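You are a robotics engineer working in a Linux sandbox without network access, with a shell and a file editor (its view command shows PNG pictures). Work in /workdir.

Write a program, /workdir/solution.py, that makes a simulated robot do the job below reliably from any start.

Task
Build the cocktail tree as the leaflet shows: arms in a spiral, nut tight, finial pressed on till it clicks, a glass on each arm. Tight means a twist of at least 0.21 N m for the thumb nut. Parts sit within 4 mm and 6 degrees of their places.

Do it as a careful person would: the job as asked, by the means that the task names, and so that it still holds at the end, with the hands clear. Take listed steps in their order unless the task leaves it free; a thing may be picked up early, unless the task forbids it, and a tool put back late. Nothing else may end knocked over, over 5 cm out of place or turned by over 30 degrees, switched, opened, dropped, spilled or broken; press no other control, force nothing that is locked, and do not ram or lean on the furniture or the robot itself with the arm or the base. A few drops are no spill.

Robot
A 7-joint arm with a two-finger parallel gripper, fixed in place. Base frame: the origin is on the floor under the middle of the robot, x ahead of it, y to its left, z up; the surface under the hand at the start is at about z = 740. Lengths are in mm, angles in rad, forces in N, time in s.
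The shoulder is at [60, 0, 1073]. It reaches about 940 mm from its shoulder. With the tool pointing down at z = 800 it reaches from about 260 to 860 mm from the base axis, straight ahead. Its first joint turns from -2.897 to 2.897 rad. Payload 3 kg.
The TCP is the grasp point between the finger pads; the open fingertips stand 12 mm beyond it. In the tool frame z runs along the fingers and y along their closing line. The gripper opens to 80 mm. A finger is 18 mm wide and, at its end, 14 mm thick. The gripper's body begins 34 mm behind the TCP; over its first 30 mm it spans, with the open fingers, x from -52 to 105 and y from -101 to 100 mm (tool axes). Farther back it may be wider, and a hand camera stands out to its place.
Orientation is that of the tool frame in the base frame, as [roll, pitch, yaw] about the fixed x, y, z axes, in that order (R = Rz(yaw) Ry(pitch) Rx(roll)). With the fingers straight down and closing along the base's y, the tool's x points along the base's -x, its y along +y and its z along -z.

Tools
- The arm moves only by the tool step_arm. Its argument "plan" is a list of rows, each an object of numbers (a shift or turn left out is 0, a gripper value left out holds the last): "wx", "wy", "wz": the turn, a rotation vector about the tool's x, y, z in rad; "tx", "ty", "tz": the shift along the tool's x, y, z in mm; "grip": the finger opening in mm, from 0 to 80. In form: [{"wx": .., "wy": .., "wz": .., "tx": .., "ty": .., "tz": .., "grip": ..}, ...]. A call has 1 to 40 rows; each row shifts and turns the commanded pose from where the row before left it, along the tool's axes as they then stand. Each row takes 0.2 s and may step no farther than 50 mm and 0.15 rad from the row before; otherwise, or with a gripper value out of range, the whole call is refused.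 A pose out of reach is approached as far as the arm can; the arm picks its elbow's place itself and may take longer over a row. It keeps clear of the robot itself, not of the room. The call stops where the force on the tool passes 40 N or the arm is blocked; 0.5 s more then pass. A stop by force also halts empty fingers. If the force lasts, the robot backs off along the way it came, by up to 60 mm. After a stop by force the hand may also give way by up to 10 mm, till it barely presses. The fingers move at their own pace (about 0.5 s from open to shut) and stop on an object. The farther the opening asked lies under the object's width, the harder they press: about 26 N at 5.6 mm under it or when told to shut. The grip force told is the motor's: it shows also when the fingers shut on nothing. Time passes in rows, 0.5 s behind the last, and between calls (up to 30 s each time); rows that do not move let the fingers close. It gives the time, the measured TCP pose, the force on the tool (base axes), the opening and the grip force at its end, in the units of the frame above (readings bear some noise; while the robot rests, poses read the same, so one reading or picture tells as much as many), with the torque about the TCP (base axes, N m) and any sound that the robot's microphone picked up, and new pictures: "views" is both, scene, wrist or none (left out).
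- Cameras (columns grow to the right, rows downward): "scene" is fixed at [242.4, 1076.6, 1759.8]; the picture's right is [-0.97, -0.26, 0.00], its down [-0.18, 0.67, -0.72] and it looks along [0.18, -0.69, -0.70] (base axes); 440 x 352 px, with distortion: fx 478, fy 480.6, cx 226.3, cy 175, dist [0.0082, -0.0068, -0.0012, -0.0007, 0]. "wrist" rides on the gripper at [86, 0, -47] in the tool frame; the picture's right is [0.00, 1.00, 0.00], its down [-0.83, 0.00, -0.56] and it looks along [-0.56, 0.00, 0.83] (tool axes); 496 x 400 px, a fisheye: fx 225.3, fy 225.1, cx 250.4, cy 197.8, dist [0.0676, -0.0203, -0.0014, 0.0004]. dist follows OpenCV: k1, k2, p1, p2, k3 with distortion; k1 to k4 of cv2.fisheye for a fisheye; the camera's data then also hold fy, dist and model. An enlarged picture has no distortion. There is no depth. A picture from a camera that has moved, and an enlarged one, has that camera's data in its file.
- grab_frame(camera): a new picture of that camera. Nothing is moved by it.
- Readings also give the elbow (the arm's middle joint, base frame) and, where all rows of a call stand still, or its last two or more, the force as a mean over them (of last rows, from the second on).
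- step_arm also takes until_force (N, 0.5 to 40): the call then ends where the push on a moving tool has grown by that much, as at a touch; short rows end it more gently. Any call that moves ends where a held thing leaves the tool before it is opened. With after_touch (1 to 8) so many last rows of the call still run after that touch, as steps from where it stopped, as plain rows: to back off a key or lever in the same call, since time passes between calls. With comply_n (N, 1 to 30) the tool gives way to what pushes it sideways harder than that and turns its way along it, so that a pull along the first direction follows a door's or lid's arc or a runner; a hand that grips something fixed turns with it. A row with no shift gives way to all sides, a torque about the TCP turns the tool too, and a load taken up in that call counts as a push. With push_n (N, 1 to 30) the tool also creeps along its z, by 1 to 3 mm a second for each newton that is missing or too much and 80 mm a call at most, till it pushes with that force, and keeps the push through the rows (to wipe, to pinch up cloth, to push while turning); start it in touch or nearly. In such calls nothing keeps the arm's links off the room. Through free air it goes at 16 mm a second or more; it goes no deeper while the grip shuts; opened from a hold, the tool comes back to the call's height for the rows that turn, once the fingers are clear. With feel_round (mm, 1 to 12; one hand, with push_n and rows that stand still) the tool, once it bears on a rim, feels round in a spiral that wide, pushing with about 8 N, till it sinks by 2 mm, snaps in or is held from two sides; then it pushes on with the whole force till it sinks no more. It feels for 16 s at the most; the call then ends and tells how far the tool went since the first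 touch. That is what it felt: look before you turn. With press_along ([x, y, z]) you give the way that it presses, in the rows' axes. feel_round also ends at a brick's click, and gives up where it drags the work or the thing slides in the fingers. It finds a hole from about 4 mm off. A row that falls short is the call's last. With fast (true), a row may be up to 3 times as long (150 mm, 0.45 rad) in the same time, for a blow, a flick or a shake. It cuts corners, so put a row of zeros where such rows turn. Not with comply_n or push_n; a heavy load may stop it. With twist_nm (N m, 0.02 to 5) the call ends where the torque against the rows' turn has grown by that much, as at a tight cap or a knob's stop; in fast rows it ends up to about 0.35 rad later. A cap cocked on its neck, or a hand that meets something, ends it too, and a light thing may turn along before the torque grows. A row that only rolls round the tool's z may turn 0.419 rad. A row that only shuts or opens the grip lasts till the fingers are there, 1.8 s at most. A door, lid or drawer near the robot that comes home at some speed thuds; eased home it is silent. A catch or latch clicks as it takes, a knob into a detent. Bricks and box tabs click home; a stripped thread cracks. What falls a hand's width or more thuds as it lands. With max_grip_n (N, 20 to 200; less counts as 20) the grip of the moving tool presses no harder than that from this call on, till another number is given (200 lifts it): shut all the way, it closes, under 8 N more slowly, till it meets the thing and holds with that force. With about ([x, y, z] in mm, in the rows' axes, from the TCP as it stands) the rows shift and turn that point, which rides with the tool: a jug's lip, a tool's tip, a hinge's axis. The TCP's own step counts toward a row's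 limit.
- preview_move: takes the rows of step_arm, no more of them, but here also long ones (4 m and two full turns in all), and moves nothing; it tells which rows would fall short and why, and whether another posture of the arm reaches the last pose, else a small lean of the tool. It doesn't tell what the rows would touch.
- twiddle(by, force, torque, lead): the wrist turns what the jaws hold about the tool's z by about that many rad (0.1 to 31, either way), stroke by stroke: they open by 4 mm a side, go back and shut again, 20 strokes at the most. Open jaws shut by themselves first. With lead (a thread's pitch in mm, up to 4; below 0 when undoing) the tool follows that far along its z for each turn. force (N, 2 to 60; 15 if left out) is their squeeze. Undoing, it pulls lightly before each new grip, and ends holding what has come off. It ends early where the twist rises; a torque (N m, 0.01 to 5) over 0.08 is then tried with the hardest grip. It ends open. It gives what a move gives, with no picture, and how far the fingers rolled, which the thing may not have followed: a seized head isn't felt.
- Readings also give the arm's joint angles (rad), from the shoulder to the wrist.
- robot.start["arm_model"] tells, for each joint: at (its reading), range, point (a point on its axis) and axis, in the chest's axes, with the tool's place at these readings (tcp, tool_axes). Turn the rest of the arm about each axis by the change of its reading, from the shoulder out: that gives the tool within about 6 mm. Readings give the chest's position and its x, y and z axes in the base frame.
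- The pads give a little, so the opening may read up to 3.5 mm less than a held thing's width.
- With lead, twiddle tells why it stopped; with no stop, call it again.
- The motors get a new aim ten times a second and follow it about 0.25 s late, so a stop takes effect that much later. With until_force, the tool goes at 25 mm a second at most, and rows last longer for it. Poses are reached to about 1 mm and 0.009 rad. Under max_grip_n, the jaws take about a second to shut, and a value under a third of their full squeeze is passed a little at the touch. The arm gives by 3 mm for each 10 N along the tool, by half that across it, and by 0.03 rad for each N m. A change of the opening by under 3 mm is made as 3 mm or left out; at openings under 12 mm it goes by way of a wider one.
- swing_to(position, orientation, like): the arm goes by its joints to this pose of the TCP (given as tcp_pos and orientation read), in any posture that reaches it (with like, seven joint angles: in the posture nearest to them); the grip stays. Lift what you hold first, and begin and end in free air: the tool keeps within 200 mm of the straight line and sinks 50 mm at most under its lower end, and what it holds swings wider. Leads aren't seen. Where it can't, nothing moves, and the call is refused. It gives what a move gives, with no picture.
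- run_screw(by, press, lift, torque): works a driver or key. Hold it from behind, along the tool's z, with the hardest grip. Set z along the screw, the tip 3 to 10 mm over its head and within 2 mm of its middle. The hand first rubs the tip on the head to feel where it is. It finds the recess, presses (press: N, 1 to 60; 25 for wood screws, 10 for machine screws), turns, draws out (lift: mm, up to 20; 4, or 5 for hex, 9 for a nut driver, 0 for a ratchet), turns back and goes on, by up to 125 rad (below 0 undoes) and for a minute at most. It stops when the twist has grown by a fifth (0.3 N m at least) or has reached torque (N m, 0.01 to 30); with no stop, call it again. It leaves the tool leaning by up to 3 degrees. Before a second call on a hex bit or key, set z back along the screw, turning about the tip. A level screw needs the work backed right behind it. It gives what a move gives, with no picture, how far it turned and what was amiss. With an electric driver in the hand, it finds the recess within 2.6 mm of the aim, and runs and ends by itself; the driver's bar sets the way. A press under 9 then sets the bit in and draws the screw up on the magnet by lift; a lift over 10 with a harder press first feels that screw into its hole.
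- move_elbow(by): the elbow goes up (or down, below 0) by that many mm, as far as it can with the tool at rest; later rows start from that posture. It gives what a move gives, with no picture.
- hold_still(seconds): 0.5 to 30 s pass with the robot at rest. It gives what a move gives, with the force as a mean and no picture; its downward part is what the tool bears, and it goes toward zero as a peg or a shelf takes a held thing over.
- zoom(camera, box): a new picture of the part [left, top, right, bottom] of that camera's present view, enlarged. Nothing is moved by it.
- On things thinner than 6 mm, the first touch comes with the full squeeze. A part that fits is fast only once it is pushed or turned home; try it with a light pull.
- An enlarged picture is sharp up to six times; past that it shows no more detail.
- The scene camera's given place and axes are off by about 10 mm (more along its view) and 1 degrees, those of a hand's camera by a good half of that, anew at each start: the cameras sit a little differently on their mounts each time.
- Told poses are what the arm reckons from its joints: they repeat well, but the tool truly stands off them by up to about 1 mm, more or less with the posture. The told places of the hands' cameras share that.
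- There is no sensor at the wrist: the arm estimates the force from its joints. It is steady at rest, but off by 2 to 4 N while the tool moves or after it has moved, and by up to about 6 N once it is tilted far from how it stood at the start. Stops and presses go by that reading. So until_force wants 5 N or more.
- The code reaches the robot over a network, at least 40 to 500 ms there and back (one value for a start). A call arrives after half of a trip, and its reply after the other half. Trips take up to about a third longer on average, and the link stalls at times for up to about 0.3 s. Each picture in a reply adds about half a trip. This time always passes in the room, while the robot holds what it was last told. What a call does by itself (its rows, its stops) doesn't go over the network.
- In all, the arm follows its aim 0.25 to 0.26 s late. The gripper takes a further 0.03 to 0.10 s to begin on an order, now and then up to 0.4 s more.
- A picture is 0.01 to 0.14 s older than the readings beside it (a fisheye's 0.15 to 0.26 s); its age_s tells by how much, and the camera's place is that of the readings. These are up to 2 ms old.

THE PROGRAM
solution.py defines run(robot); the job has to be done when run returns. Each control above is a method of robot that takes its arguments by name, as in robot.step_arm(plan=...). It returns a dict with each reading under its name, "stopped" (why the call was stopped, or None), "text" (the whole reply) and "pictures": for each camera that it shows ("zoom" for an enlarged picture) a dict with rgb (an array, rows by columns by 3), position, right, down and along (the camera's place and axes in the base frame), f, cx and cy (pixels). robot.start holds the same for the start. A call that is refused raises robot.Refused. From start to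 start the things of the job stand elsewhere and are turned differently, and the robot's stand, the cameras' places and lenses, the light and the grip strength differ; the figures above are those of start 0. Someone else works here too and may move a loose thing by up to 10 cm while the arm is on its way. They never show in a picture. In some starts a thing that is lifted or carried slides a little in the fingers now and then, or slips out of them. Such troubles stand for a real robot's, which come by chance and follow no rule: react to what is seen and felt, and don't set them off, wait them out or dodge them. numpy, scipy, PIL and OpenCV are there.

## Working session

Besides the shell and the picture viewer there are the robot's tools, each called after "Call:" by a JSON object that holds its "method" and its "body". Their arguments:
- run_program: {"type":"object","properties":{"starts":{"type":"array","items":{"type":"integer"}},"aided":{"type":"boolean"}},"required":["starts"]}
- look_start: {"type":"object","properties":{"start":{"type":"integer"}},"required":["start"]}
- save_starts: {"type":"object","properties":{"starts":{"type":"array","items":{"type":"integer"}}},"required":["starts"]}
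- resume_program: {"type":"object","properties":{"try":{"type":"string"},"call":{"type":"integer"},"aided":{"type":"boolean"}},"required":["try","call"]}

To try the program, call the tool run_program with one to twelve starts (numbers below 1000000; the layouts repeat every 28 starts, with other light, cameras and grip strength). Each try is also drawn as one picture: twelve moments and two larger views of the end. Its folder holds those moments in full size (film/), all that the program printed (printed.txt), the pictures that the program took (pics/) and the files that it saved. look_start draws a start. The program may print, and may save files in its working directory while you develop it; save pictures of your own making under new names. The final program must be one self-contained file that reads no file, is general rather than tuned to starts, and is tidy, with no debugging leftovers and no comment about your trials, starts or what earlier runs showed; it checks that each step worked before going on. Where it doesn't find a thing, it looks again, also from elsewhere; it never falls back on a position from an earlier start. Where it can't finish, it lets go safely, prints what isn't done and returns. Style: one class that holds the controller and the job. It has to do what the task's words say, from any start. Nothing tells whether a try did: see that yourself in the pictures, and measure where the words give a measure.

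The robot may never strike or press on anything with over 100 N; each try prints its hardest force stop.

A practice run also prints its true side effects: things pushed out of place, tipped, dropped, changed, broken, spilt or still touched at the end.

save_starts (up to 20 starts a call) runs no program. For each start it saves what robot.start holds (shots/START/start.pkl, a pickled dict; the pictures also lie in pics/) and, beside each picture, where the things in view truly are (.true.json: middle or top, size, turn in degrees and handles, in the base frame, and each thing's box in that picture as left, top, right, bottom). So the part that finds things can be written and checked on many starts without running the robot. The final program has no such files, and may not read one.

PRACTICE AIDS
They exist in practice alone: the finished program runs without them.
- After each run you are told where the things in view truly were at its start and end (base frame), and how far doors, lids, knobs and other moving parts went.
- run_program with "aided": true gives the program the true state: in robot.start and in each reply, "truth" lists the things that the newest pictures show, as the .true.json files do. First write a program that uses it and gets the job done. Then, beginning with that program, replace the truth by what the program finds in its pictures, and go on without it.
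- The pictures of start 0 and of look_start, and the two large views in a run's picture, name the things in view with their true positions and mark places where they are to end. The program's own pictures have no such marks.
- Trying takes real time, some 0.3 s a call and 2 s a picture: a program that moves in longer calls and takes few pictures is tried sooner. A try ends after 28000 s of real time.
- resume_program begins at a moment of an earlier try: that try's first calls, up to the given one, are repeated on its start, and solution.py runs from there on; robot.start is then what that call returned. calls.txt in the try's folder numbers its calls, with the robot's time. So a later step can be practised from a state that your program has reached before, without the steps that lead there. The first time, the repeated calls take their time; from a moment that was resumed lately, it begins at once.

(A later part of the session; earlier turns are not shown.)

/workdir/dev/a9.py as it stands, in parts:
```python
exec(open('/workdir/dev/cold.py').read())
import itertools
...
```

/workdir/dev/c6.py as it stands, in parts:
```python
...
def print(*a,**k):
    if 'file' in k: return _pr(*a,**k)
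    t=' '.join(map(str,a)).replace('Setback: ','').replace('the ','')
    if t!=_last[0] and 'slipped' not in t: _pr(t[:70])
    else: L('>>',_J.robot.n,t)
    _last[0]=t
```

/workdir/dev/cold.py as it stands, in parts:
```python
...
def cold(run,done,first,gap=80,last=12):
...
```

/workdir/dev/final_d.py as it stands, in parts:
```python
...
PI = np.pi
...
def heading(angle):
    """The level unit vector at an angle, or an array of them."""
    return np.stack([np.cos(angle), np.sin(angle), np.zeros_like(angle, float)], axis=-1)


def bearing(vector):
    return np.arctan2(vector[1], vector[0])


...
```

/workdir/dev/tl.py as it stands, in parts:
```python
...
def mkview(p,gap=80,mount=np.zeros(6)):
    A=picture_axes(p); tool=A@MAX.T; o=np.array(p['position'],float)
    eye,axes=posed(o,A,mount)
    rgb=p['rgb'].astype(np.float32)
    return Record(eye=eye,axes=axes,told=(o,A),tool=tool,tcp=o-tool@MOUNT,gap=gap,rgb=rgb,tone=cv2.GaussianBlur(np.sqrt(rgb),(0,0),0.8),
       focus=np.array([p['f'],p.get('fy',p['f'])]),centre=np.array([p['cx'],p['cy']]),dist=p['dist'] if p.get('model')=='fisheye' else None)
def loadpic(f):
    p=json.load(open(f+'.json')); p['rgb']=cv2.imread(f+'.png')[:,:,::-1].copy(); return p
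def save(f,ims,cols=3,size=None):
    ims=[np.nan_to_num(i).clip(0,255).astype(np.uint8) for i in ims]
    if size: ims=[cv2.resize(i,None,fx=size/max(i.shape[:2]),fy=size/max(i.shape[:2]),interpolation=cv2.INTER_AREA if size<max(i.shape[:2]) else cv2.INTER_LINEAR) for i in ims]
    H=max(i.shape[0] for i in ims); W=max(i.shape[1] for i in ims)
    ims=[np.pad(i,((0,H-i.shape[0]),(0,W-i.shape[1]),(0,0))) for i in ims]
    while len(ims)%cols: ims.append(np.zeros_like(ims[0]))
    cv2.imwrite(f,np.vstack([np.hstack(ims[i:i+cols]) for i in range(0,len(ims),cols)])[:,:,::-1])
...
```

Call:
{"method": "run_program", "body": {"starts": [2836,2837,2838,2839,2840,2841,2842,2843,2844,2845,2846,2847]}}

```text
start 2836: the program ran to its end; ended at 935 s after 470 calls; force stops 0; side effects: none; picture: runs/052_start2836/film.png
truly, at the start (base frame, mm): tree arm middle [154.0, 720.0, 746.0], turned -84.0 degrees; banded shooter glass middle [761.0, 167.0, 768.0], turned -157.0 degrees; tree spacer middle [697.0, 78.0, 747.0], turned -95.0 degrees; tree arm middle [210.0, 540.0, 746.0], turned 37.0 degrees; banded shooter glass middle [311.0, 269.0, 768.0], turned -83.0 degrees; tree spacer middle [506.0, -104.0, 747.0], turned -139.0 degrees; tree arm middle [279.0, 400.0, 746.0], turned 73.0 degrees; banded shooter glass middle [510.0, -7.0, 768.0], turned 81.0 degrees; tree spacer middle [477.0, 142.0, 747.0], turned 177.0 degrees; tree arm middle [311.0, 692.0, 746.0], turned 31.0 degrees; banded shooter glass middle [421.0, 211.0, 768.0], turned 8.0 degrees; tree spacer middle [414.0, 79.0, 747.0], turned -59.0 degrees; tree arm middle [362.0, 628.0, 746.0], turned 41.0 degrees; banded shooter glass middle [709.0, -35.0, 768.0], turned 106.0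 degrees; tree spacer middle [584.0, 100.0, 747.0], turned 110.0 degrees; tree arm middle [398.0, 515.0, 746.0], turned 56.0 degrees
truly, at the end (base frame, mm): tree arm middle [426.0, 342.0, 906.0], turned 180.0 degrees; banded shooter glass middle [567.0, 342.0, 853.0], turned -82.0 degrees; tree spacer middle [477.0, 342.0, 867.0], turned -40.0 degrees; tree arm middle [502.0, 386.0, 854.0], turned 60.0 degrees; banded shooter glass middle [522.0, 264.0, 827.0], turned 7.0 degrees; tree spacer middle [477.0, 341.0, 893.0], turned -138.0 degrees; tree arm middle [502.0, 298.0, 802.0], turned -60.0 degrees; banded shooter glass middle [523.0, 420.0, 879.0], turned 141.0 degrees; tree spacer middle [477.0, 342.0, 789.0], turned 134.0 degrees; tree arm middle [452.0, 386.0, 880.0], turned 119.0 degrees; banded shooter glass middle [432.0, 265.0, 801.0], turned -7.0 degrees; tree spacer middle [477.0, 343.0, 841.0], turned -127.0 degrees; tree arm middle [527.0, 342.0, 828.0], turned 0.0 degrees; banded shooter glass middle [387.0, 343.0, 931.0], turned 106.0 degrees; tree spacer middle [477.0, 343.0, 815.0], turned -140.0 degrees; tree arm middle [452.0, 298.0, 776.0], turned -120.0 degrees
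Setback: the fingers missed the spacer.
Setback: the finial sits badly in the fingers.
The cocktail tree is built.

start 2837: the program ran to its end; ended at 1145 s after 561 calls; force stops 0; side effects: none; picture: runs/052_start2837/film.png
truly, at the start (base frame, mm): tree arm middle [529.0, 526.0, 746.0], turned -70.0 degrees; banded shooter glass middle [432.0, -272.0, 768.0], turned -121.0 degrees; tree spacer middle [630.0, 161.0, 747.0], turned 132.0 degrees; tree arm middle [445.0, 286.0, 746.0], turned -36.0 degrees; banded shooter glass middle [459.0, -124.0, 768.0], turned 155.0 degrees; tree spacer middle [635.0, -253.0, 747.0], turned 65.0 degrees; tree arm middle [397.0, 200.0, 746.0], turned 137.0 degrees; banded shooter glass middle [352.0, -453.0, 768.0], turned -129.0 degrees; tree spacer middle [227.0, -193.0, 747.0], turned -16.0 degrees; tree arm middle [803.0, 375.0, 746.0], turned -28.0 degrees; banded shooter glass middle [373.0, -145.0, 768.0], turned -61.0 degrees; tree spacer middle [391.0, -41.0, 747.0], turned -83.0 degrees; tree arm middle [629.0, 359.0, 746.0], turned -16.0 degrees; banded shooter glass middle [644.0, -360.0, 768.0], turned 35.0 degrees; tree spacer middle [561.0, -409.0, 747.0], turned -177.0 degrees; tree arm middle [571.0, 312.0, 746.0], turned -38.0 degrees
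truly, at the end (base frame, mm): tree arm middle [522.0, 95.0, 880.0], turned 74.0 degrees; banded shooter glass middle [445.0, 110.0, 931.0], turned 64.0 degrees; tree spacer middle [508.0, 46.0, 815.0], turned 64.0 degrees; tree arm middle [495.0, -2.0, 802.0], turned -105.0 degrees; banded shooter glass middle [422.0, 23.0, 801.0], turned 126.0 degrees; tree spacer middle [508.0, 46.0, 841.0], turned 28.0 degrees; tree arm middle [460.0, 33.0, 776.0], turned -165.0 degrees; banded shooter glass middle [533.0, 133.0, 905.0], turned 2.0 degrees; tree spacer middle [508.0, 47.0, 867.0], turned -117.0 degrees; tree arm middle [473.0, 82.0, 906.0], turned 135.0 degrees; banded shooter glass middle [484.0, -42.0, 827.0], turned -46.0 degrees; tree spacer middle [509.0, 46.0, 789.0], turned -3.0 degrees; tree arm middle [557.0, 59.0, 854.0], turned 15.0 degrees; banded shooter glass middle [596.0, 69.0, 879.0], turned 66.0 degrees; tree spacer middle [508.0, 46.0, 893.0], turned -69.0 degrees; tree arm middle [544.0, 11.0, 828.0], turned -45.0 degrees
Setback: the arm slipped out of the fingers.
Setback: the glass slipped out of the fingers.
Setback: the glass is not where it seemed.
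Setback: the glass slipped out of the fingers.
Setback: the glass is not where it seemed.
The cocktail tree is built.

start 2838: the program ran to its end; ended at 1539 s after 1058 calls; force stops 0; side effects: none; picture: runs/052_start2838/film.png
truly, at the start (base frame, mm): tree arm middle [52.0, 797.0, 746.0], turned -127.0 degrees; banded shooter glass middle [375.0, 176.0, 768.0], turned 2.0 degrees; tree spacer middle [478.0, 78.0, 747.0], turned -159.0 degrees; tree arm middle [103.0, 632.0, 746.0], turned -5.0 degrees; banded shooter glass middle [609.0, 144.0, 768.0], turned 60.0 degrees; tree spacer middle [405.0, -12.0, 747.0], turned -147.0 degrees; tree arm middle [192.0, 532.0, 746.0], turned 176.0 degrees; banded shooter glass middle [414.0, 291.0, 768.0], turned -73.0 degrees; tree spacer middle [348.0, 300.0, 747.0], turned -119.0 degrees; tree arm middle [200.0, 767.0, 746.0], turned 53.0 degrees; banded shooter glass middle [480.0, -5.0, 768.0], turned 41.0 degrees; tree spacer middle [279.0, 295.0, 747.0], turned 44.0 degrees; tree arm middle [387.0, 713.0, 746.0], turned -79.0 degrees; banded shooter glass middle [548.0, 240.0, 768.0], turned 136.0 degrees; tree spacer middle [482.0, 127.0, 747.0], turned 12.0 degrees; tree arm middle [213.0, 414.0, 746.0], turned -122.0 degrees
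truly, at the end (base frame, mm): tree arm middle [52.0, 797.0, 746.0], turned -127.0 degrees; banded shooter glass middle [375.0, 176.0, 768.0], turned 2.0 degrees; tree spacer middle [478.0, 78.0, 747.0], turned -159.0 degrees; tree arm middle [103.0, 632.0, 746.0], turned -5.0 degrees; banded shooter glass middle [609.0, 144.0, 768.0], turned 60.0 degrees; tree spacer middle [405.0, -12.0, 747.0], turned -147.0 degrees; tree arm middle [352.0, 398.0, 774.0], turned -120.0 degrees; banded shooter glass middle [460.0, 264.0, 768.0], turned -86.0 degrees; tree spacer middle [322.0, 230.0, 747.0], turned -119.0 degrees; tree arm middle [200.0, 767.0, 746.0], turned 53.0 degrees; banded shooter glass middle [480.0, -5.0, 768.0], turned 41.0 degrees; tree spacer middle [377.0, 442.0, 790.0], turned 57.0 degrees; tree arm middle [387.0, 713.0, 746.0], turned -79.0 degrees; banded shooter glass middle [548.0, 240.0, 768.0], turned 136.0 degrees; tree spacer middle [482.0, 127.0, 747.0], turned 12.0 degrees; tree arm middle [542.0, 306.0, 746.0], turned -17.0 degrees
Setback: the arm cannot be brought to a handy place.
Setback: the arm cannot be brought to a handy place.
Setback: the arm cannot be brought to a handy place.
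Setback: the arm cannot be brought to a handy place.
Setback: the arm cannot be brought to a handy place.
Setback: the arm cannot be brought to a handy place.
Setback: the arm cannot be brought to a handy place.
Setback: the arm cannot be brought to a handy place.
Setback: the arm cannot be brought to a handy place.
Setback: the arm cannot be brought to a handy place.
Setback: the arm cannot be brought to a handy place.
Setback: the arm cannot be brought to a handy place.
Setback: the arm cannot be brought to a handy place.
Setback: the arm cannot be brought to a handy place.
Stopped, as the arm cannot be brought to a handy place. Not done: arm 2, spacer 2, arm 3, spacer 3, arm 4, spacer 4, arm 5, spacer 5, arm 6, nut, finial, glass 1, glass 2, glass 3, glass 4, glass 5, glass 6.

start 2839: the program ran to its end; ended at 828 s after 467 calls; force stops 0; side effects: none; picture: runs/052_start2839/film.png
truly, at the start (base frame, mm): tree arm middle [111.0, 731.0, 746.0], turned 158.0 degrees; banded shooter glass middle [657.0, 105.0, 768.0], turned 56.0 degrees; tree spacer middle [388.0, 271.0, 747.0], turned 24.0 degrees; tree arm middle [160.0, 548.0, 746.0], turned -115.0 degrees; banded shooter glass middle [507.0, 16.0, 768.0], turned 161.0 degrees; tree spacer middle [582.0, 133.0, 747.0], turned 112.0 degrees; tree arm middle [256.0, 371.0, 746.0], turned -105.0 degrees; banded shooter glass middle [641.0, -27.0, 768.0], turned -51.0 degrees; tree spacer middle [656.0, 179.0, 747.0], turned 6.0 degrees; tree arm middle [329.0, 813.0, 746.0], turned 23.0 degrees; banded shooter glass middle [726.0, 261.0, 768.0], turned -79.0 degrees; tree spacer middle [539.0, -88.0, 747.0], turned -140.0 degrees; tree arm middle [291.0, 713.0, 746.0],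 turned 11.0 degrees; banded shooter glass middle [489.0, 147.0, 768.0], turned -126.0 degrees; tree spacer middle [346.0, 160.0, 747.0], turned 21.0 degrees; tree arm middle [348.0, 581.0, 746.0], turned 0.0 degrees
truly, at the end (base frame, mm): tree arm middle [402.0, 436.0, 880.0], turned 119.0 degrees; banded shooter glass middle [473.0, 470.0, 879.0], turned 116.0 degrees; tree spacer middle [427.0, 392.0, 789.0], turned -18.0 degrees; tree arm middle [477.0, 392.0, 828.0], turned 0.0 degrees; banded shooter glass middle [382.0, 470.0, 905.0], turned -49.0 degrees; tree spacer middle [427.0, 392.0, 841.0], turned -141.0 degrees; tree arm middle [402.0, 348.0, 776.0], turned -120.0 degrees; banded shooter glass middle [336.0, 392.0, 931.0], turned -36.0 degrees; tree spacer middle [426.0, 392.0, 867.0], turned 143.0 degrees; tree arm middle [376.0, 392.0, 906.0], turned 180.0 degrees; banded shooter glass middle [472.0, 315.0, 827.0], turned -65.0 degrees; tree spacer middle [427.0, 391.0, 893.0], turned -169.0 degrees; tree arm middle [452.0, 436.0, 854.0], turned 60.0 degrees; banded shooter glass middle [382.0, 314.0, 801.0], turned 144.0 degrees; tree spacer middle [427.0, 392.0, 815.0], turned -37.0 degrees; tree arm middle [452.0, 348.0, 802.0], turned -60.0 degrees
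Setback: the fingers missed the arm.
The cocktail tree is built.

start 2840: the program ran to its end; ended at 918 s after 477 calls; force stops 0; side effects: none; picture: runs/052_start2840/film.png
truly, at the start (base frame, mm): tree arm middle [719.0, -15.0, 746.0], turned -46.0 degrees; banded shooter glass middle [223.0, -526.0, 768.0], turned 45.0 degrees; tree spacer middle [324.0, -207.0, 747.0], turned 59.0 degrees; tree arm middle [644.0, -70.0, 746.0], turned -49.0 degrees; banded shooter glass middle [132.0, -653.0, 768.0], turned 42.0 degrees; tree spacer middle [34.0, -333.0, 747.0], turned 113.0 degrees; tree arm middle [465.0, -185.0, 746.0], turned -1.0 degrees; banded shooter glass middle [98.0, -433.0, 768.0], turned 60.0 degrees; tree spacer middle [224.0, -601.0, 747.0], turned 38.0 degrees; tree arm middle [833.0, -30.0, 746.0], turned -80.0 degrees; banded shooter glass middle [303.0, -507.0, 768.0], turned -115.0 degrees; tree spacer middle [277.0, -411.0, 747.0], turned 2.0 degrees; tree arm middle [809.0, -233.0, 746.0], turned -15.0 degrees; banded shooter glass middle [303.0, -608.0, 768.0], turned -121.0 degrees; tree spacer middle [93.0, -522.0, 747.0], turned -167.0 degrees; tree arm middle [616.0, -252.0, 746.0], turned -32.0 degrees
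truly, at the end (base frame, mm): tree arm middle [486.0, -352.0, 854.0], turned -30.0 degrees; banded shooter glass middle [442.0, -418.0, 853.0], turned 60.0 degrees; tree spacer middle [442.0, -327.0, 789.0], turned 47.0 degrees; tree arm middle [442.0, -377.0, 828.0], turned -91.0 degrees; banded shooter glass middle [443.0, -237.0, 931.0], turned -108.0 degrees; tree spacer middle [442.0, -327.0, 893.0], turned 176.0 degrees; tree arm middle [398.0, -302.0, 776.0], turned 150.0 degrees; banded shooter glass middle [522.0, -284.0, 905.0], turned 120.0 degrees; tree spacer middle [442.0, -327.0, 841.0], turned 132.0 degrees; tree arm middle [442.0, -276.0, 906.0], turned 89.0 degrees; banded shooter glass middle [364.0, -282.0, 801.0], turned 125.0 degrees; tree spacer middle [442.0, -327.0, 815.0], turned 69.0 degrees; tree arm middle [486.0, -303.0, 880.0], turned 29.0 degrees; banded shooter glass middle [520.0, -373.0, 879.0], turned -46.0 degrees; tree spacer middle [442.0, -327.0, 867.0], turned 107.0 degrees; tree arm middle [398.0, -352.0, 802.0], turned -150.0 degrees
The cocktail tree is built.

start 2841: the program ran to its end; ended at 918 s after 489 calls; force stops 0; side effects: none; picture: runs/052_start2841/film.png
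truly, at the start (base frame, mm): tree arm middle [549.0, 509.0, 746.0], turned 9.0 degrees; banded shooter glass middle [219.0, -282.0, 768.0], turned -177.0 degrees; tree spacer middle [289.0, -246.0, 747.0], turned 44.0 degrees; tree arm middle [452.0, 370.0, 746.0], turned -138.0 degrees; banded shooter glass middle [440.0, -159.0, 768.0], turned -113.0 degrees; tree spacer middle [293.0, 25.0, 747.0], turned -82.0 degrees; tree arm middle [343.0, 202.0, 746.0], turned -42.0 degrees; banded shooter glass middle [570.0, -268.0, 768.0], turned 109.0 degrees; tree spacer middle [394.0, -496.0, 747.0], turned -40.0 degrees; tree arm middle [692.0, 446.0, 746.0], turned -169.0 degrees; banded shooter glass middle [388.0, -387.0, 768.0], turned -132.0 degrees; tree spacer middle [303.0, -352.0, 747.0], turned -141.0 degrees; tree arm middle [505.0, 245.0, 746.0], turned -10.0 degrees; banded shooter glass middle [506.0, -200.0, 768.0], turned -120.0 degrees; tree spacer middle [190.0, -223.0, 747.0], turned 35.0 degrees; tree arm middle [607.0, 178.0, 746.0], turned 31.0 degrees
truly, at the end (base frame, mm): tree arm middle [437.0, 47.0, 906.0], turned 135.0 degrees; banded shooter glass middle [497.0, 98.0, 905.0], turned -178.0 degrees; tree spacer middle [473.0, 11.0, 815.0], turned 31.0 degrees; tree arm middle [522.0, 24.0, 854.0], turned 15.0 degrees; banded shooter glass middle [386.0, -12.0, 801.0], turned -159.0 degrees; tree spacer middle [473.0, 11.0, 789.0], turned -94.0 degrees; tree arm middle [460.0, -38.0, 802.0], turned -106.0 degrees; banded shooter glass middle [537.0, -53.0, 853.0], turned 138.0 degrees; tree spacer middle [473.0, 11.0, 867.0], turned 79.0 degrees; tree arm middle [486.0, 60.0, 880.0], turned 74.0 degrees; banded shooter glass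 middle [410.0, 75.0, 931.0], turned -103.0 degrees; tree spacer middle [473.0, 11.0, 841.0], turned -151.0 degrees; tree arm middle [509.0, -25.0, 828.0], turned -45.0 degrees; banded shooter glass middle [449.0, -76.0, 827.0], turned -134.0 degrees; tree spacer middle [473.0, 11.0, 893.0], turned 110.0 degrees; tree arm middle [424.0, -2.0, 776.0], turned -165.0 degrees
Setback: the glass is not where it seemed.
The cocktail tree is built.

start 2842: the program ran to its end; ended at 1019 s after 505 calls; force stops 0; side effects: none; picture: runs/052_start2842/film.png
truly, at the start (base frame, mm): tree arm middle [599.0, 433.0, 746.0], turned -84.0 degrees; banded shooter glass middle [397.0, 0.0, 768.0], turned -33.0 degrees; tree spacer middle [420.0, -141.0, 747.0], turned 24.0 degrees; tree arm middle [557.0, 299.0, 746.0], turned -16.0 degrees; banded shooter glass middle [315.0, -312.0, 768.0], turned -12.0 degrees; tree spacer middle [378.0, -435.0, 747.0], turned -80.0 degrees; tree arm middle [496.0, 171.0, 746.0], turned 24.0 degrees; banded shooter glass middle [396.0, -510.0, 768.0], turned -174.0 degrees; tree spacer middle [349.0, -81.0, 747.0], turned -114.0 degrees; tree arm middle [841.0, 333.0, 746.0], turned 69.0 degrees; banded shooter glass middle [612.0, -242.0, 768.0], turned 144.0 degrees; tree spacer middle [350.0, -177.0, 747.0], turned -35.0 degrees; tree arm middle [727.0, 206.0, 746.0], turned -140.0 degrees; banded shooter glass middle [466.0, -185.0, 768.0], turned -153.0 degrees; tree spacer middle [713.0, -374.0, 747.0], turned -75.0 degrees; tree arm middle [674.0, 82.0, 746.0], turned 136.0 degrees
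truly, at the end (base frame, mm): tree arm middle [593.0, 24.0, 880.0], turned 74.0 degrees; banded shooter glass middle [492.0, -48.0, 801.0], turned -47.0 degrees; tree spacer middle [579.0, -25.0, 789.0], turned 37.0 degrees; tree arm middle [628.0, -12.0, 854.0], turned 15.0 degrees; banded shooter glass middle [604.0, 62.0, 905.0], turned 153.0 degrees; tree spacer middle [579.0, -25.0, 893.0], turned 21.0 degrees; tree arm middle [567.0, -74.0, 802.0], turned -104.0 degrees; banded shooter glass middle [516.0, 40.0, 931.0], turned -160.0 degrees; tree spacer middle [579.0, -24.0, 815.0], turned 142.0 degrees; tree arm middle [543.0, 11.0, 906.0], turned 135.0 degrees; banded shooter glass middle [556.0, -113.0, 827.0], turned -171.0 degrees; tree spacer middle [579.0, -24.0, 841.0], turned -174.0 degrees; tree arm middle [615.0, -60.0, 828.0], turned -45.0 degrees; banded shooter glass middle [643.0, -88.0, 853.0], turned -12.0 degrees; tree spacer middle [579.0, -25.0, 867.0], turned -116.0 degrees; tree arm middle [530.0, -38.0, 776.0], turned -165.0 degrees
Setback: the nut caught on the stud.
Setback: the glass slipped out of the fingers.
The cocktail tree is built.

start 2843: the program ran to its end; ended at 1129 s after 522 calls; force stops 0; side effects: none; picture: runs/052_start2843/film.png
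truly, at the start (base frame, mm): tree arm middle [277.0, 330.0, 746.0], turned -36.0 degrees; banded shooter glass middle [548.0, 208.0, 768.0], turned 178.0 degrees; tree spacer middle [466.0, 70.0, 747.0], turned -130.0 degrees; tree arm middle [304.0, 604.0, 746.0], turned 6.0 degrees; banded shooter glass middle [596.0, -156.0, 768.0], turned -175.0 degrees; tree spacer middle [364.0, 219.0, 747.0], turned 179.0 degrees; tree arm middle [237.0, 480.0, 746.0], turned 52.0 degrees; banded shooter glass middle [628.0, 91.0, 768.0], turned -108.0 degrees; tree spacer middle [455.0, 4.0, 747.0], turned 105.0 degrees; tree arm middle [338.0, 696.0, 746.0], turned 157.0 degrees; banded shooter glass middle [792.0, 0.0, 768.0], turned 178.0 degrees; tree spacer middle [519.0, -63.0, 747.0], turned 97.0 degrees; tree arm middle [118.0, 704.0, 746.0], turned 134.0 degrees; banded shooter glass middle [728.0, 192.0, 768.0], turned -103.0 degrees; tree spacer middle [512.0, -13.0, 747.0], turned -168.0 degrees; tree arm middle [377.0, 505.0, 746.0], turned 21.0 degrees
truly, at the end (base frame, mm): tree arm middle [452.0, 298.0, 776.0], turned -120.0 degrees; banded shooter glass middle [432.0, 264.0, 801.0], turned -166.0 degrees; tree spacer middle [477.0, 342.0, 815.0], turned 158.0 degrees; tree arm middle [528.0, 342.0, 828.0], turned -1.0 degrees; banded shooter glass middle [387.0, 344.0, 931.0], turned -147.0 degrees; tree spacer middle [477.0, 342.0, 789.0], turned 145.0 degrees; tree arm middle [502.0, 298.0, 802.0], turned -60.0 degrees; banded shooter glass middle [567.0, 341.0, 853.0], turned 72.0 degrees; tree spacer middle [477.0, 343.0, 841.0], turned -22.0 degrees; tree arm middle [503.0, 385.0, 854.0], turned 59.0 degrees; banded shooter glass middle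 [434.0, 421.0, 905.0], turned 132.0 degrees; tree spacer middle [477.0, 342.0, 892.0], turned -180.0 degrees; tree arm middle [453.0, 386.0, 879.0], turned 118.0 degrees; banded shooter glass middle [522.0, 264.0, 827.0], turned -43.0 degrees; tree spacer middle [476.0, 342.0, 867.0], turned 111.0 degrees; tree arm middle [426.0, 343.0, 905.0], turned 179.0 degrees
Setback: the arm is not where it seemed.
Setback: the arm slipped out of the fingers.
Setback: the glass slipped out of the fingers.
The cocktail tree is built.

start 2844: the program ran to its end; ended at 1038 s after 502 calls; force stops 0; side effects: none; picture: runs/052_start2844/film.png
truly, at the start (base frame, mm): tree arm middle [124.0, 779.0, 746.0], turned -9.0 degrees; banded shooter glass middle [606.0, 254.0, 768.0], turned 29.0 degrees; tree spacer middle [507.0, 54.0, 747.0], turned -103.0 degrees; tree arm middle [113.0, 619.0, 746.0], turned 23.0 degrees; banded shooter glass middle [654.0, 65.0, 768.0], turned 131.0 degrees; tree spacer middle [359.0, 270.0, 747.0], turned -120.0 degrees; tree arm middle [202.0, 486.0, 746.0], turned -2.0 degrees; banded shooter glass middle [507.0, -96.0, 768.0], turned 117.0 degrees; tree spacer middle [309.0, 167.0, 747.0], turned 21.0 degrees; tree arm middle [366.0, 755.0, 746.0], turned 129.0 degrees; banded shooter glass middle [434.0, 254.0, 768.0], turned -142.0 degrees; tree spacer middle [636.0, 191.0, 747.0], turned 171.0 degrees; tree arm middle [202.0, 383.0, 746.0], turned -27.0 degrees; banded shooter glass middle [439.0, 115.0, 768.0], turned 36.0 degrees; tree spacer middle [364.0, 14.0, 747.0], turned -136.0 degrees; tree arm middle [327.0, 592.0, 746.0], turned 178.0 degrees
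truly, at the end (base frame, mm): tree arm middle [326.0, 392.0, 905.0], turned 179.0 degrees; banded shooter glass middle [422.0, 313.0, 827.0], turned 44.0 degrees; tree spacer middle [377.0, 392.0, 867.0], turned -170.0 degrees; tree arm middle [403.0, 436.0, 854.0], turned 59.0 degrees; banded shooter glass middle [423.0, 470.0, 879.0], turned -154.0 degrees; tree spacer middle [377.0, 392.0, 815.0], turned 170.0 degrees; tree arm middle [402.0, 348.0, 802.0], turned -61.0 degrees; banded shooter glass middle [334.0, 471.0, 905.0], turned -168.0 degrees; tree spacer middle [377.0, 393.0, 789.0], turned 41.0 degrees; tree arm middle [352.0, 436.0, 880.0], turned 119.0 degrees; banded shooter glass middle [332.0, 314.0, 801.0], turned -156.0 degrees; tree spacer middle [377.0, 392.0, 841.0], turned 87.0 degrees; tree arm middle [352.0, 349.0, 776.0], turned -120.0 degrees; banded shooter glass middle [467.0, 391.0, 853.0], turned 51.0 degrees; tree spacer middle [377.0, 392.0, 893.0], turned -101.0 degrees; tree arm middle [427.0, 392.0, 828.0], turned -1.0 degrees
Setback: the arm is not where it seemed.
Setback: the arm slipped out of the fingers.
The cocktail tree is built.

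start 2845: the program ran to its end; ended at 1002 s after 496 calls; force stops 0; side effects: none; picture: runs/052_start2845/film.png
truly, at the start (base frame, mm): tree arm middle [163.0, 692.0, 746.0], turned -165.0 degrees; banded shooter glass middle [731.0, 86.0, 768.0], turned 117.0 degrees; tree spacer middle [507.0, 206.0, 747.0], turned -138.0 degrees; tree arm middle [296.0, 341.0, 746.0], turned 14.0 degrees; banded shooter glass middle [425.0, 178.0, 768.0], turned -4.0 degrees; tree spacer middle [589.0, 22.0, 747.0], turned 8.0 degrees; tree arm middle [196.0, 521.0, 746.0], turned -15.0 degrees; banded shooter glass middle [659.0, -53.0, 768.0], turned -71.0 degrees; tree spacer middle [706.0, 200.0, 747.0], turned 125.0 degrees; tree arm middle [473.0, 776.0, 746.0], turned -175.0 degrees; banded shooter glass middle [521.0, 147.0, 768.0], turned -80.0 degrees; tree spacer middle [492.0, 59.0, 747.0], turned 87.0 degrees; tree arm middle [400.0, 629.0, 746.0], turned 15.0 degrees; banded shooter glass middle [637.0, 160.0, 768.0], turned 10.0 degrees; tree spacer middle [775.0, 170.0, 747.0], turned 152.0 degrees; tree arm middle [397.0, 495.0, 746.0], turned 164.0 degrees
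truly, at the end (base frame, mm): tree arm middle [453.0, 386.0, 880.0], turned 119.0 degrees; banded shooter glass middle [524.0, 420.0, 879.0], turned 177.0 degrees; tree spacer middle [477.0, 342.0, 893.0], turned -161.0 degrees; tree arm middle [452.0, 298.0, 776.0], turned -120.0 degrees; banded shooter glass middle [434.0, 263.0, 801.0], turned -3.0 degrees; tree spacer middle [477.0, 342.0, 841.0], turned -133.0 degrees; tree arm middle [527.0, 342.0, 828.0], turned -1.0 degrees; banded shooter glass middle [434.0, 422.0, 905.0], turned 93.0 degrees; tree spacer middle [477.0, 342.0, 789.0], turned 90.0 degrees; tree arm middle [426.0, 343.0, 905.0], turned 179.0 degrees; banded shooter glass middle [567.0, 340.0, 853.0], turned 129.0 degrees; tree spacer middle [477.0, 343.0, 815.0], turned 17.0 degrees; tree arm middle [502.0, 386.0, 854.0], turned 60.0 degrees; banded shooter glass middle [521.0, 263.0, 827.0], turned 25.0 degrees; tree spacer middle [476.0, 342.0, 867.0], turned -16.0 degrees; tree arm middle [502.0, 298.0, 802.0], turned -60.0 degrees
Setback: the fingers missed the arm.
The cocktail tree is built.

start 2846: the program ran to its end; ended at 945 s after 481 calls; force stops 0; side effects: none; picture: runs/052_start2846/film.png
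truly, at the start (base frame, mm): tree arm middle [557.0, 389.0, 746.0], turned -5.0 degrees; banded shooter glass middle [394.0, -74.0, 768.0], turned 86.0 degrees; tree spacer middle [315.0, -330.0, 747.0], turned -23.0 degrees; tree arm middle [536.0, 305.0, 746.0], turned -13.0 degrees; banded shooter glass middle [444.0, -312.0, 768.0], turned -174.0 degrees; tree spacer middle [540.0, -212.0, 747.0], turned -150.0 degrees; tree arm middle [511.0, 233.0, 746.0], turned -19.0 degrees; banded shooter glass middle [542.0, -366.0, 768.0], turned -57.0 degrees; tree spacer middle [372.0, -268.0, 747.0], turned -42.0 degrees; tree arm middle [468.0, 115.0, 746.0], turned 147.0 degrees; banded shooter glass middle [674.0, -306.0, 768.0], turned 142.0 degrees; tree spacer middle [336.0, -391.0, 747.0], turned 19.0 degrees; tree arm middle [811.0, 236.0, 746.0], turned -30.0 degrees; banded shooter glass middle [435.0, -496.0, 768.0], turned 87.0 degrees; tree spacer middle [405.0, -210.0, 747.0], turned 23.0 degrees; tree arm middle [668.0, 162.0, 746.0], turned -97.0 degrees
truly, at the end (base frame, mm): tree arm middle [593.0, 24.0, 880.0], turned 73.0 degrees; banded shooter glass middle [492.0, -48.0, 801.0], turned 72.0 degrees; tree spacer middle [579.0, -24.0, 867.0], turned -161.0 degrees; tree arm middle [628.0, -12.0, 854.0], turned 14.0 degrees; banded shooter glass middle [641.0, -89.0, 853.0], turned -129.0 degrees; tree spacer middle [579.0, -24.0, 789.0], turned -172.0 degrees; tree arm middle [614.0, -61.0, 828.0], turned -46.0 degrees; banded shooter glass middle [667.0, -2.0, 879.0], turned 3.0 degrees; tree spacer middle [579.0, -24.0, 841.0], turned -149.0 degrees; tree arm middle [530.0, -38.0, 776.0], turned -165.0 degrees; banded shooter glass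 middle [554.0, -112.0, 827.0], turned -158.0 degrees; tree spacer middle [579.0, -25.0, 893.0], turned 117.0 degrees; tree arm middle [544.0, 12.0, 906.0], turned 134.0 degrees; banded shooter glass middle [517.0, 41.0, 931.0], turned 87.0 degrees; tree spacer middle [580.0, -24.0, 815.0], turned -36.0 degrees; tree arm middle [566.0, -73.0, 802.0], turned -105.0 degrees
Setback: the fingers missed the arm.
Setback: the arm slipped out of the fingers.
The cocktail tree is built.

start 2847: the program ran to its end; ended at 1088 s after 519 calls; force stops 0; side effects: none; picture: runs/052_start2847/film.png
truly, at the start (base frame, mm): tree arm middle [506.0, 557.0, 746.0], turned 170.0 degrees; banded shooter glass middle [443.0, -154.0, 768.0], turned -88.0 degrees; tree spacer middle [445.0, -250.0, 747.0], turned 154.0 degrees; tree arm middle [415.0, 211.0, 746.0], turned -91.0 degrees; banded shooter glass middle [335.0, -86.0, 768.0], turned 169.0 degrees; tree spacer middle [456.0, -80.0, 747.0], turned 132.0 degrees; tree arm middle [440.0, 424.0, 746.0], turned -156.0 degrees; banded shooter glass middle [269.0, -416.0, 768.0], turned -136.0 degrees; tree spacer middle [282.0, -154.0, 747.0], turned 135.0 degrees; tree arm middle [747.0, 417.0, 746.0], turned 152.0 degrees; banded shooter glass middle [354.0, -197.0, 768.0], turned 35.0 degrees; tree spacer middle [359.0, 85.0, 747.0], turned 98.0 degrees; tree arm middle [624.0, 365.0, 746.0], turned 26.0 degrees; banded shooter glass middle [604.0, -349.0, 768.0], turned -154.0 degrees; tree spacer middle [605.0, -242.0, 747.0], turned -122.0 degrees; tree arm middle [646.0, 202.0, 746.0], turned 120.0 degrees
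truly, at the end (base frame, mm): tree arm middle [522.0, 95.0, 880.0], turned 73.0 degrees; banded shooter glass middle [420.0, 24.0, 801.0], turned -163.0 degrees; tree spacer middle [508.0, 46.0, 867.0], turned 21.0 degrees; tree arm middle [459.0, 34.0, 776.0], turned -165.0 degrees; banded shooter glass middle [484.0, -41.0, 827.0], turned 139.0 degrees; tree spacer middle [509.0, 46.0, 789.0], turned 17.0 degrees; tree arm middle [557.0, 59.0, 854.0], turned 14.0 degrees; banded shooter glass middle [446.0, 111.0, 931.0], turned -77.0 degrees; tree spacer middle [508.0, 46.0, 893.0], turned -132.0 degrees; tree arm middle [473.0, 82.0, 906.0], turned 134.0 degrees; banded shooter glass middle [571.0, -18.0, 853.0], turned 34.0 degrees; tree spacer middle [508.0, 46.0, 815.0], turned 12.0 degrees; tree arm middle [543.0, 10.0, 828.0], turned -46.0 degrees; banded shooter glass middle [596.0, 69.0, 879.0], turned -109.0 degrees; tree spacer middle [509.0, 47.0, 841.0], turned 93.0 degrees; tree arm middle [494.0, -2.0, 802.0], turned -106.0 degrees
Setback: the fingers missed the arm.
Setback: the nut is not tight yet.
The cocktail tree is built.
```

```bash
cd /workdir; cmp solution.py dev/final_d.py && echo same; python3 - <<'E'
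c=[l.split() for l in open('/workdir/runs/052_start2838/calls.txt')]
s=''
for l in c[:260]:
    k={'step_arm':'.','zoom':'z','grab_frame':f'\n{l[0]}@{float(l[1]):.0f} G'}.get(l[-1],'['+l[-1]+']'); s+=k
print(s)
E
```

```text
same
..z.z.z.z.z.z.
15@21 G.
17@28 G.
19@35 G.
21@43 G.
23@66 G.z......
32@84 G.
34@88 G.
36@94 G.z......
45@112 G.
47@116 G.
49@123 G.
51@130 G.
53@137 G.
55@144 G.z......
64@158 G.
66@163 G.z.....z.z..z..z...z.
88@192 G.z.....z.z....z.
105@218 G.z......
114@230 G.
116@234 G.z......
125@246 G.
127@249 G.z......
136@261 G.
138@265 G.z......
147@277 G.
149@280 G.z......
158@292 G.
160@296 G.z......
169@308 G.
171@309 G.
173@312 G.z......
182@324 G.
184@328 G.z......
193@340 G.
195@343 G.z......
204@355 G.
206@359 G.z......
215@371 G.
217@374 G.z......
226@386 G.
228@390 G.z......
237@402 G.
239@403 G.
241@407 G.z......
250@419 G.
252@422 G.z......
```

View /workdir/runs/052_start2838/film.png

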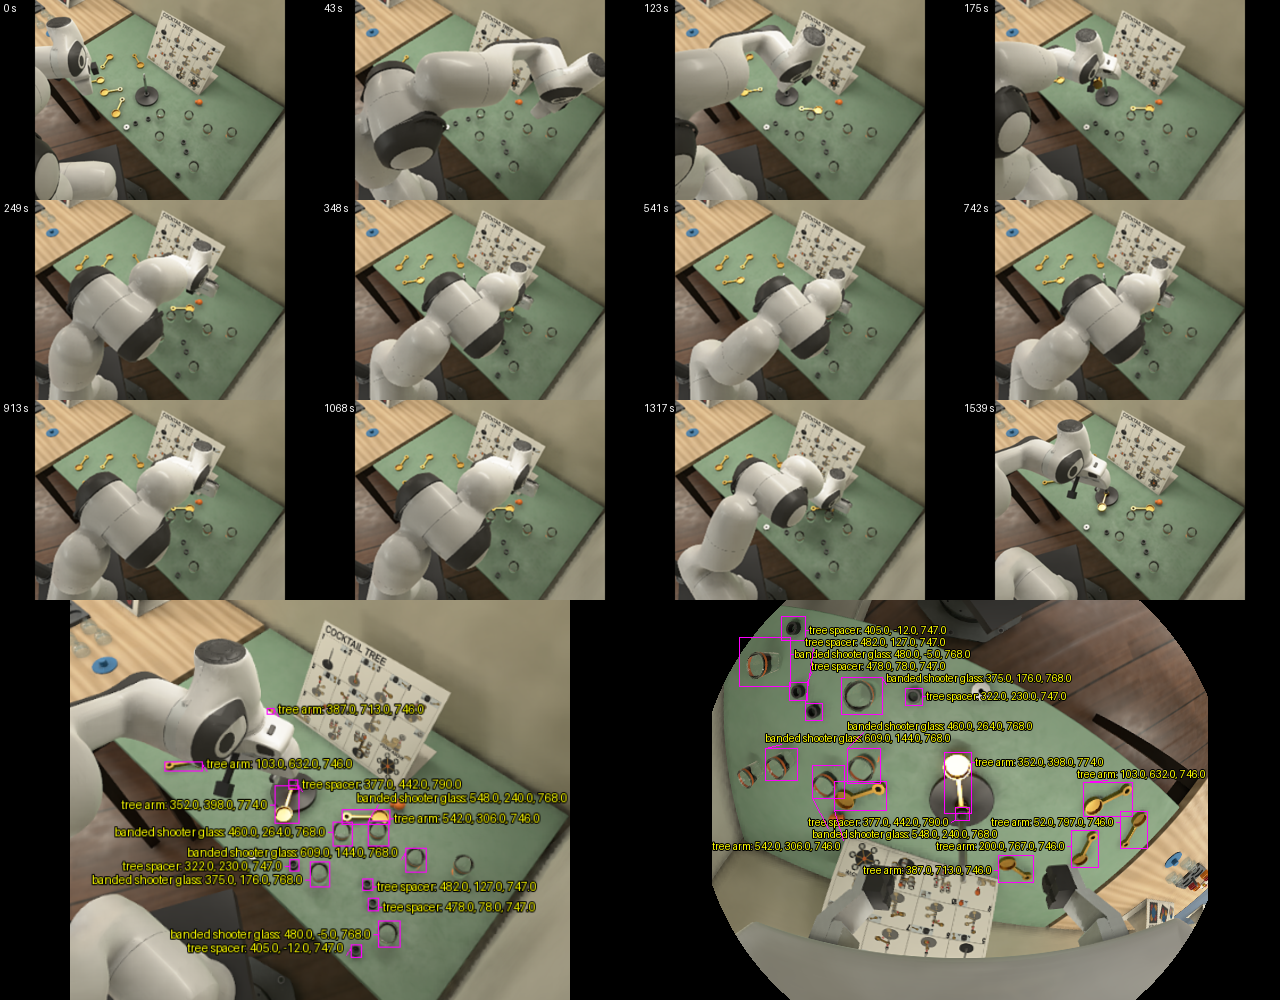

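```bash
cd /workdir; cat > /tmp/m.py <<'E'
exec(open('/workdir/dev/cold.py').read())
j,P,W=cold('052_start2838',0,-120.)
print(j.foot,j.room)
ims=[]
for n in sorted(P):
    if 20<n<70 or 104<n<118:
        v=mkview(loadpic(P[n]),30,j.mount); yaw=bearing(v.tool[:,1])-PI/2; tilt=np.arctan2(v.tool[:,2]@heading(yaw),-v.tool[2,2]); print(n,v.tcp,round(yaw,2),round(tilt,2)); im=v.rgb.astype(np.uint8).copy(); im=cv2.resize(im,(330,270)); cv2.putText(im,str(n),(5,20),0,.7,(255,0,0),2); ims.append(im)
save('/workdir/v/m.png',ims,5)
E
python3 /tmp/m.py; cat src/c_map.py | sed -n 1,75p; grep -n "def hook_place" -A22 src/*.py;  grep -n "def holds_of" -A25 src/*.py
```

```text
[377.11 441.57 740.  ] namespace(origin=array([377.11, 441.57, 740.  ]), axes=array([[ 0.87, -0.49,  0.  ],
       [ 0.49,  0.87,  0.  ],
       [ 0.  ,  0.  ,  1.  ]]), low=array([-240.62, -596.29]), high=array([461.38, 601.12]), walls=[(array([1., 0., 0.]), np.float64(461.3756078414256)), (array([-0., -1., -0.]), np.float64(596.2885454902802))], leaflet=(np.float64(203.37898717732546), np.float64(-206.28854549028017), np.float64(213.71145450971983)))
21 [ 622.43  128.19 1048.86] -1.06 -0.3
23 [211.95 411.27 913.28] 1.02 0.18
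25 [193.92 381.76 819.09] 1.01 -0.0
32 [351.97 338.95 914.84] 1.0 -0.0
34 [ 276.49  535.63 1046.94] -4.19 -0.3
36 [352.92 334.6  913.2 ] -4.5 -0.0
38 [353.07 334.59 819.67] -4.5 -0.0
45 [513.92 306.67 915.25] 1.55 -0.0
47 [ 276.87  534.96 1046.79] -4.2 -0.3
49 [ 407.87  307.69 1048.04] -1.05 -0.3
51 [ 199.1   665.96 1045.7 ] -4.2 -0.31
53 [ 628.3   122.   1049.35] -1.05 -0.3
55 [522.09 308.36 911.47] 0.93 -0.5
57 [520.57 309.92 821.43] 0.93 -0.5
64 [578.6  296.64 916.03] 0.92 -0.25
66 [188.86 533.46 911.59] -0.07 0.17
68 [189.57 532.76 816.52] -0.07 0.18
105 [577.7  292.33 912.46] -2.4 0.0
107 [577.21 292.38 818.82] -2.4 0.0
114 [575.78 292.38 915.02] -2.4 0.0
116 [576.95 292.01 912.62] -2.4 0.0
# ------------------------------------------------------- the table from above

def plan_view(view, tint, z, cell=2.0, steepest=1.0):
    """Lays a picture onto the level plane at z; tints are told against the table's."""
    extent = (view.eye[2] - z) * np.tan(steepest)
    ticks = np.arange(-extent, extent, cell)
    points = np.stack(np.broadcast_arrays(view.eye[0] + ticks[:, None], view.eye[1] + ticks, z), axis=-1)
    pixels = project(view, points)
    colour = tints(sample(view.rgb, pixels)) - tint
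    seen = (np.isfinite(colour[..., 0]) & ~behind_hand(view, points) & (apart(points, view.eye) < extent - 2 * cell)
            & (np.linalg.norm(pixels - view.centre, axis=-1) < 1.08 * view.focus[0]))
    red, blue, light = np.where(seen[..., None], colour, 0).transpose(2, 0, 1).astype(np.float32)
    green = seen & (np.abs(red) < 0.12) & (np.abs(blue) < 0.13) & (light > -1.3)
    smooth = [cv2.blur(a.astype(np.float32), (int(70 / cell),) * 2) for a in (light * green, green)]
    light = light - (smooth[0] + 0.01 * np.sum(light * green) / (1 + green.sum())) / (smooth[1] + 0.01)
    return Record(points=points, cell=cell, seen=seen, red=red, blue=blue, light=light, green=green)


def ring_mean(plan, layer, inner, outer):
    """The mean of a layer over the seen cells of a ring about each cell."""
    ticks = np.arange(-int(outer / plan.cell), int(outer / plan.cell) + 1) * plan.cell
    radius = np.hypot(ticks[:, None], ticks)
    kernel = ((radius >= inner) & (radius <= outer)).astype(np.float32)
    kernel /= kernel.sum()
    total, seen = (cv2.filter2D(a.astype(np.float32), -1, kernel, borderType=cv2.BORDER_CONSTANT)
                   for a in (layer * plan.seen, plan.seen))
    return total / np.maximum(seen, 0.7)


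def layer_at(plan, layer, points):
    cells = np.round((points - plan.points[0, 0])[..., :2] / plan.cell).astype(int).clip(0, len(layer) - 1)
    return layer[cells[..., 0], cells[..., 1]]


def all_round(plan, layer, inner, outer, place):
    """The mean of a layer over the worse half of the twelve sectors of a ring."""
    spokes = heading(np.arange(48) * PI / 24)[:, None] * np.linspace(inner, outer, 5)[:, None]
    return np.sort(layer_at(plan, layer, place + spokes).reshape(12, -1).mean(1))[:6].mean()


def spot_rings(plan, rings, spacing):
    """Places, with a score from 0 to 1, where each (layer, inner, outer) ring is filled."""
    score = np.prod([ring_mean(plan, *band) for band in rings], axis=0)
    score = cv2.GaussianBlur(score, (0, 0), 1.0)
    tops = np.argwhere((score > 0.25) & (score == ndimage.maximum_filter(score, int(spacing / plan.cell))))
    places = [plan.points[i, j] for i, j in tops]
    found = [(at_height(p, TABLE), np.prod([all_round(plan, *band, p) for band in rings])) for p in places]
    return sorted(found, key=lambda item: -item[1])


def spot_foot(view, tint):
    """Where a dark disc as large as the tree's foot shows on the table, or None."""
    plan = plan_view(view, tint, TABLE + FOOT_EDGE, 3.0, 1.05)
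    dark = (plan.light < -0.15) & (plan.red > 0.1) & (plan.red < 0.6) & (plan.blue > 0.08)
    found = spot_rings(plan, [(dark, 0, 40), (dark, 45, 60), (plan.green, 72, 85)], 100)
    return found[0][0] if found and found[0][1] > 0.05 else None


def spot_arms(plan):
    """The hubs, angles and scores of the arms that lie in a plan view."""
    brass = plan.seen & (plan.red > 0.12) & ((plan.red - plan.blue > 0.2) | (plan.light > 0.2))
    other = np.where(plan.seen, ~brass, 0.7)
    angles = np.radians(np.arange(0, 360, 2.0))
    shapes = [(brass, line((30, 0, 0), (72, 0, 0), 12)), (brass, ring(10.5, 0, count=12)),
              (other, np.vstack([line((22, y, 0), (56, y, 0), 8) for y in (-17, 17)])),
              (other, ring(23, 0, count=12)[2:-1])]
    found = []
    for cup, score in spot_rings(plan, [(brass, 0, 19), (brass, 15, 19), (other, 34, 40)], 40):
        for layer, shape in shapes:
            points = cup + (shape[:, :3] - [ARM_SPAN, 0, 0]) @ turn(-angles[:, None] * UP)
            score = score * layer_at(plan, layer, points).mean(1)
        score = ndimage.gaussian_filter1d(score, 1.0, mode="wrap")
        angle = angles[score.argmax()]
        found.append((cup - ARM_SPAN * heading(angle), score.max(), angle))
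    return found
src/d_room.py:118:def hook_place(cup, yaw, tilt):
src/d_room.py-119-    """Where the TCP goes for the shut fingertips to stand in an arm's cup."""
src/d_room.py-120-    return cup - 12 * np.sin(tilt) * heading(yaw) + (3.5 + fingertip_height(tilt)) * UP
src/d_room.py-121-
src/d_room.py-122-
src/d_room.py-123-def vague(part):
src/d_room.py-124-    """Whether it is not yet known which way a part lies; the hand then stops short of it, for a look."""
src/d_room.py-125-    return (part.kind, part.tipped) in LYING and not part.exact
src/d_room.py-126-
src/d_room.py-127-
src/d_room.py-128-def holds_of(part, spare):
src/d_room.py-129-    """The ways to take a part, each with the distance along it, the opening (0 hooks its cup), yaws and tilts."""
src/d_room.py-130-    grip = GRIPS[part.kind]
src/d_room.py-131-    if not spare and not vague(part):
src/d_room.py-132-        angles = LYING[part.kind, part.tipped] if part.tipped else grip
src/d_room.py-133-        return [(ARM_GRIP * (part.kind == "arm"), grip.opening, angles.yaws, angles.tilts)]
src/d_room.py-134-    if part.kind == "arm":
src/d_room.py-135-        return [(ARM_SPAN, 0, ALL_ROUND, SPARE_TILTS), (HUB_GRIP, grip.opening, [0, PI], SPARE_TILTS),
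src/d_room.py-136-                (0.0, 48, LENGTHWISE, SPARE_TILTS)]
src/d_room.py-137-    if part.kind == "glass" and part.tipped and part.exact:
src/d_room.py-138-        return [(16.0, 80, ALL_ROUND, SPARE_TILTS), (16.0, 60, LENGTHWISE, SPARE_TILTS)]
src/d_room.py-139-    return [(0.0, grip.opening + 6 * (spare and part.kind == "finial"), ALL_ROUND, SPARE_TILTS)]
src/d_room.py:128:def holds_of(part, spare):
src/d_room.py-129-    """The ways to take a part, each with the distance along it, the opening (0 hooks its cup), yaws and tilts."""
src/d_room.py-130-    grip = GRIPS[part.kind]
src/d_room.py-131-    if not spare and not vague(part):
src/d_room.py-132-        angles = LYING[part.kind, part.tipped] if part.tipped else grip
src/d_room.py-133-        return [(ARM_GRIP * (part.kind == "arm"), grip.opening, angles.yaws, angles.tilts)]
src/d_room.py-134-    if part.kind == "arm":
src/d_room.py-135-        return [(ARM_SPAN, 0, ALL_ROUND, SPARE_TILTS), (HUB_GRIP, grip.opening, [0, PI], SPARE_TILTS),
src/d_room.py-136-                (0.0, 48, LENGTHWISE, SPARE_TILTS)]
src/d_room.py-137-    if part.kind == "glass" and part.tipped and part.exact:
src/d_room.py-138-        return [(16.0, 80, ALL_ROUND, SPARE_TILTS), (16.0, 60, LENGTHWISE, SPARE_TILTS)]
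src/d_room.py-139-    return [(0.0, grip.opening + 6 * (spare and part.kind == "finial"), ALL_ROUND, SPARE_TILTS)]
```

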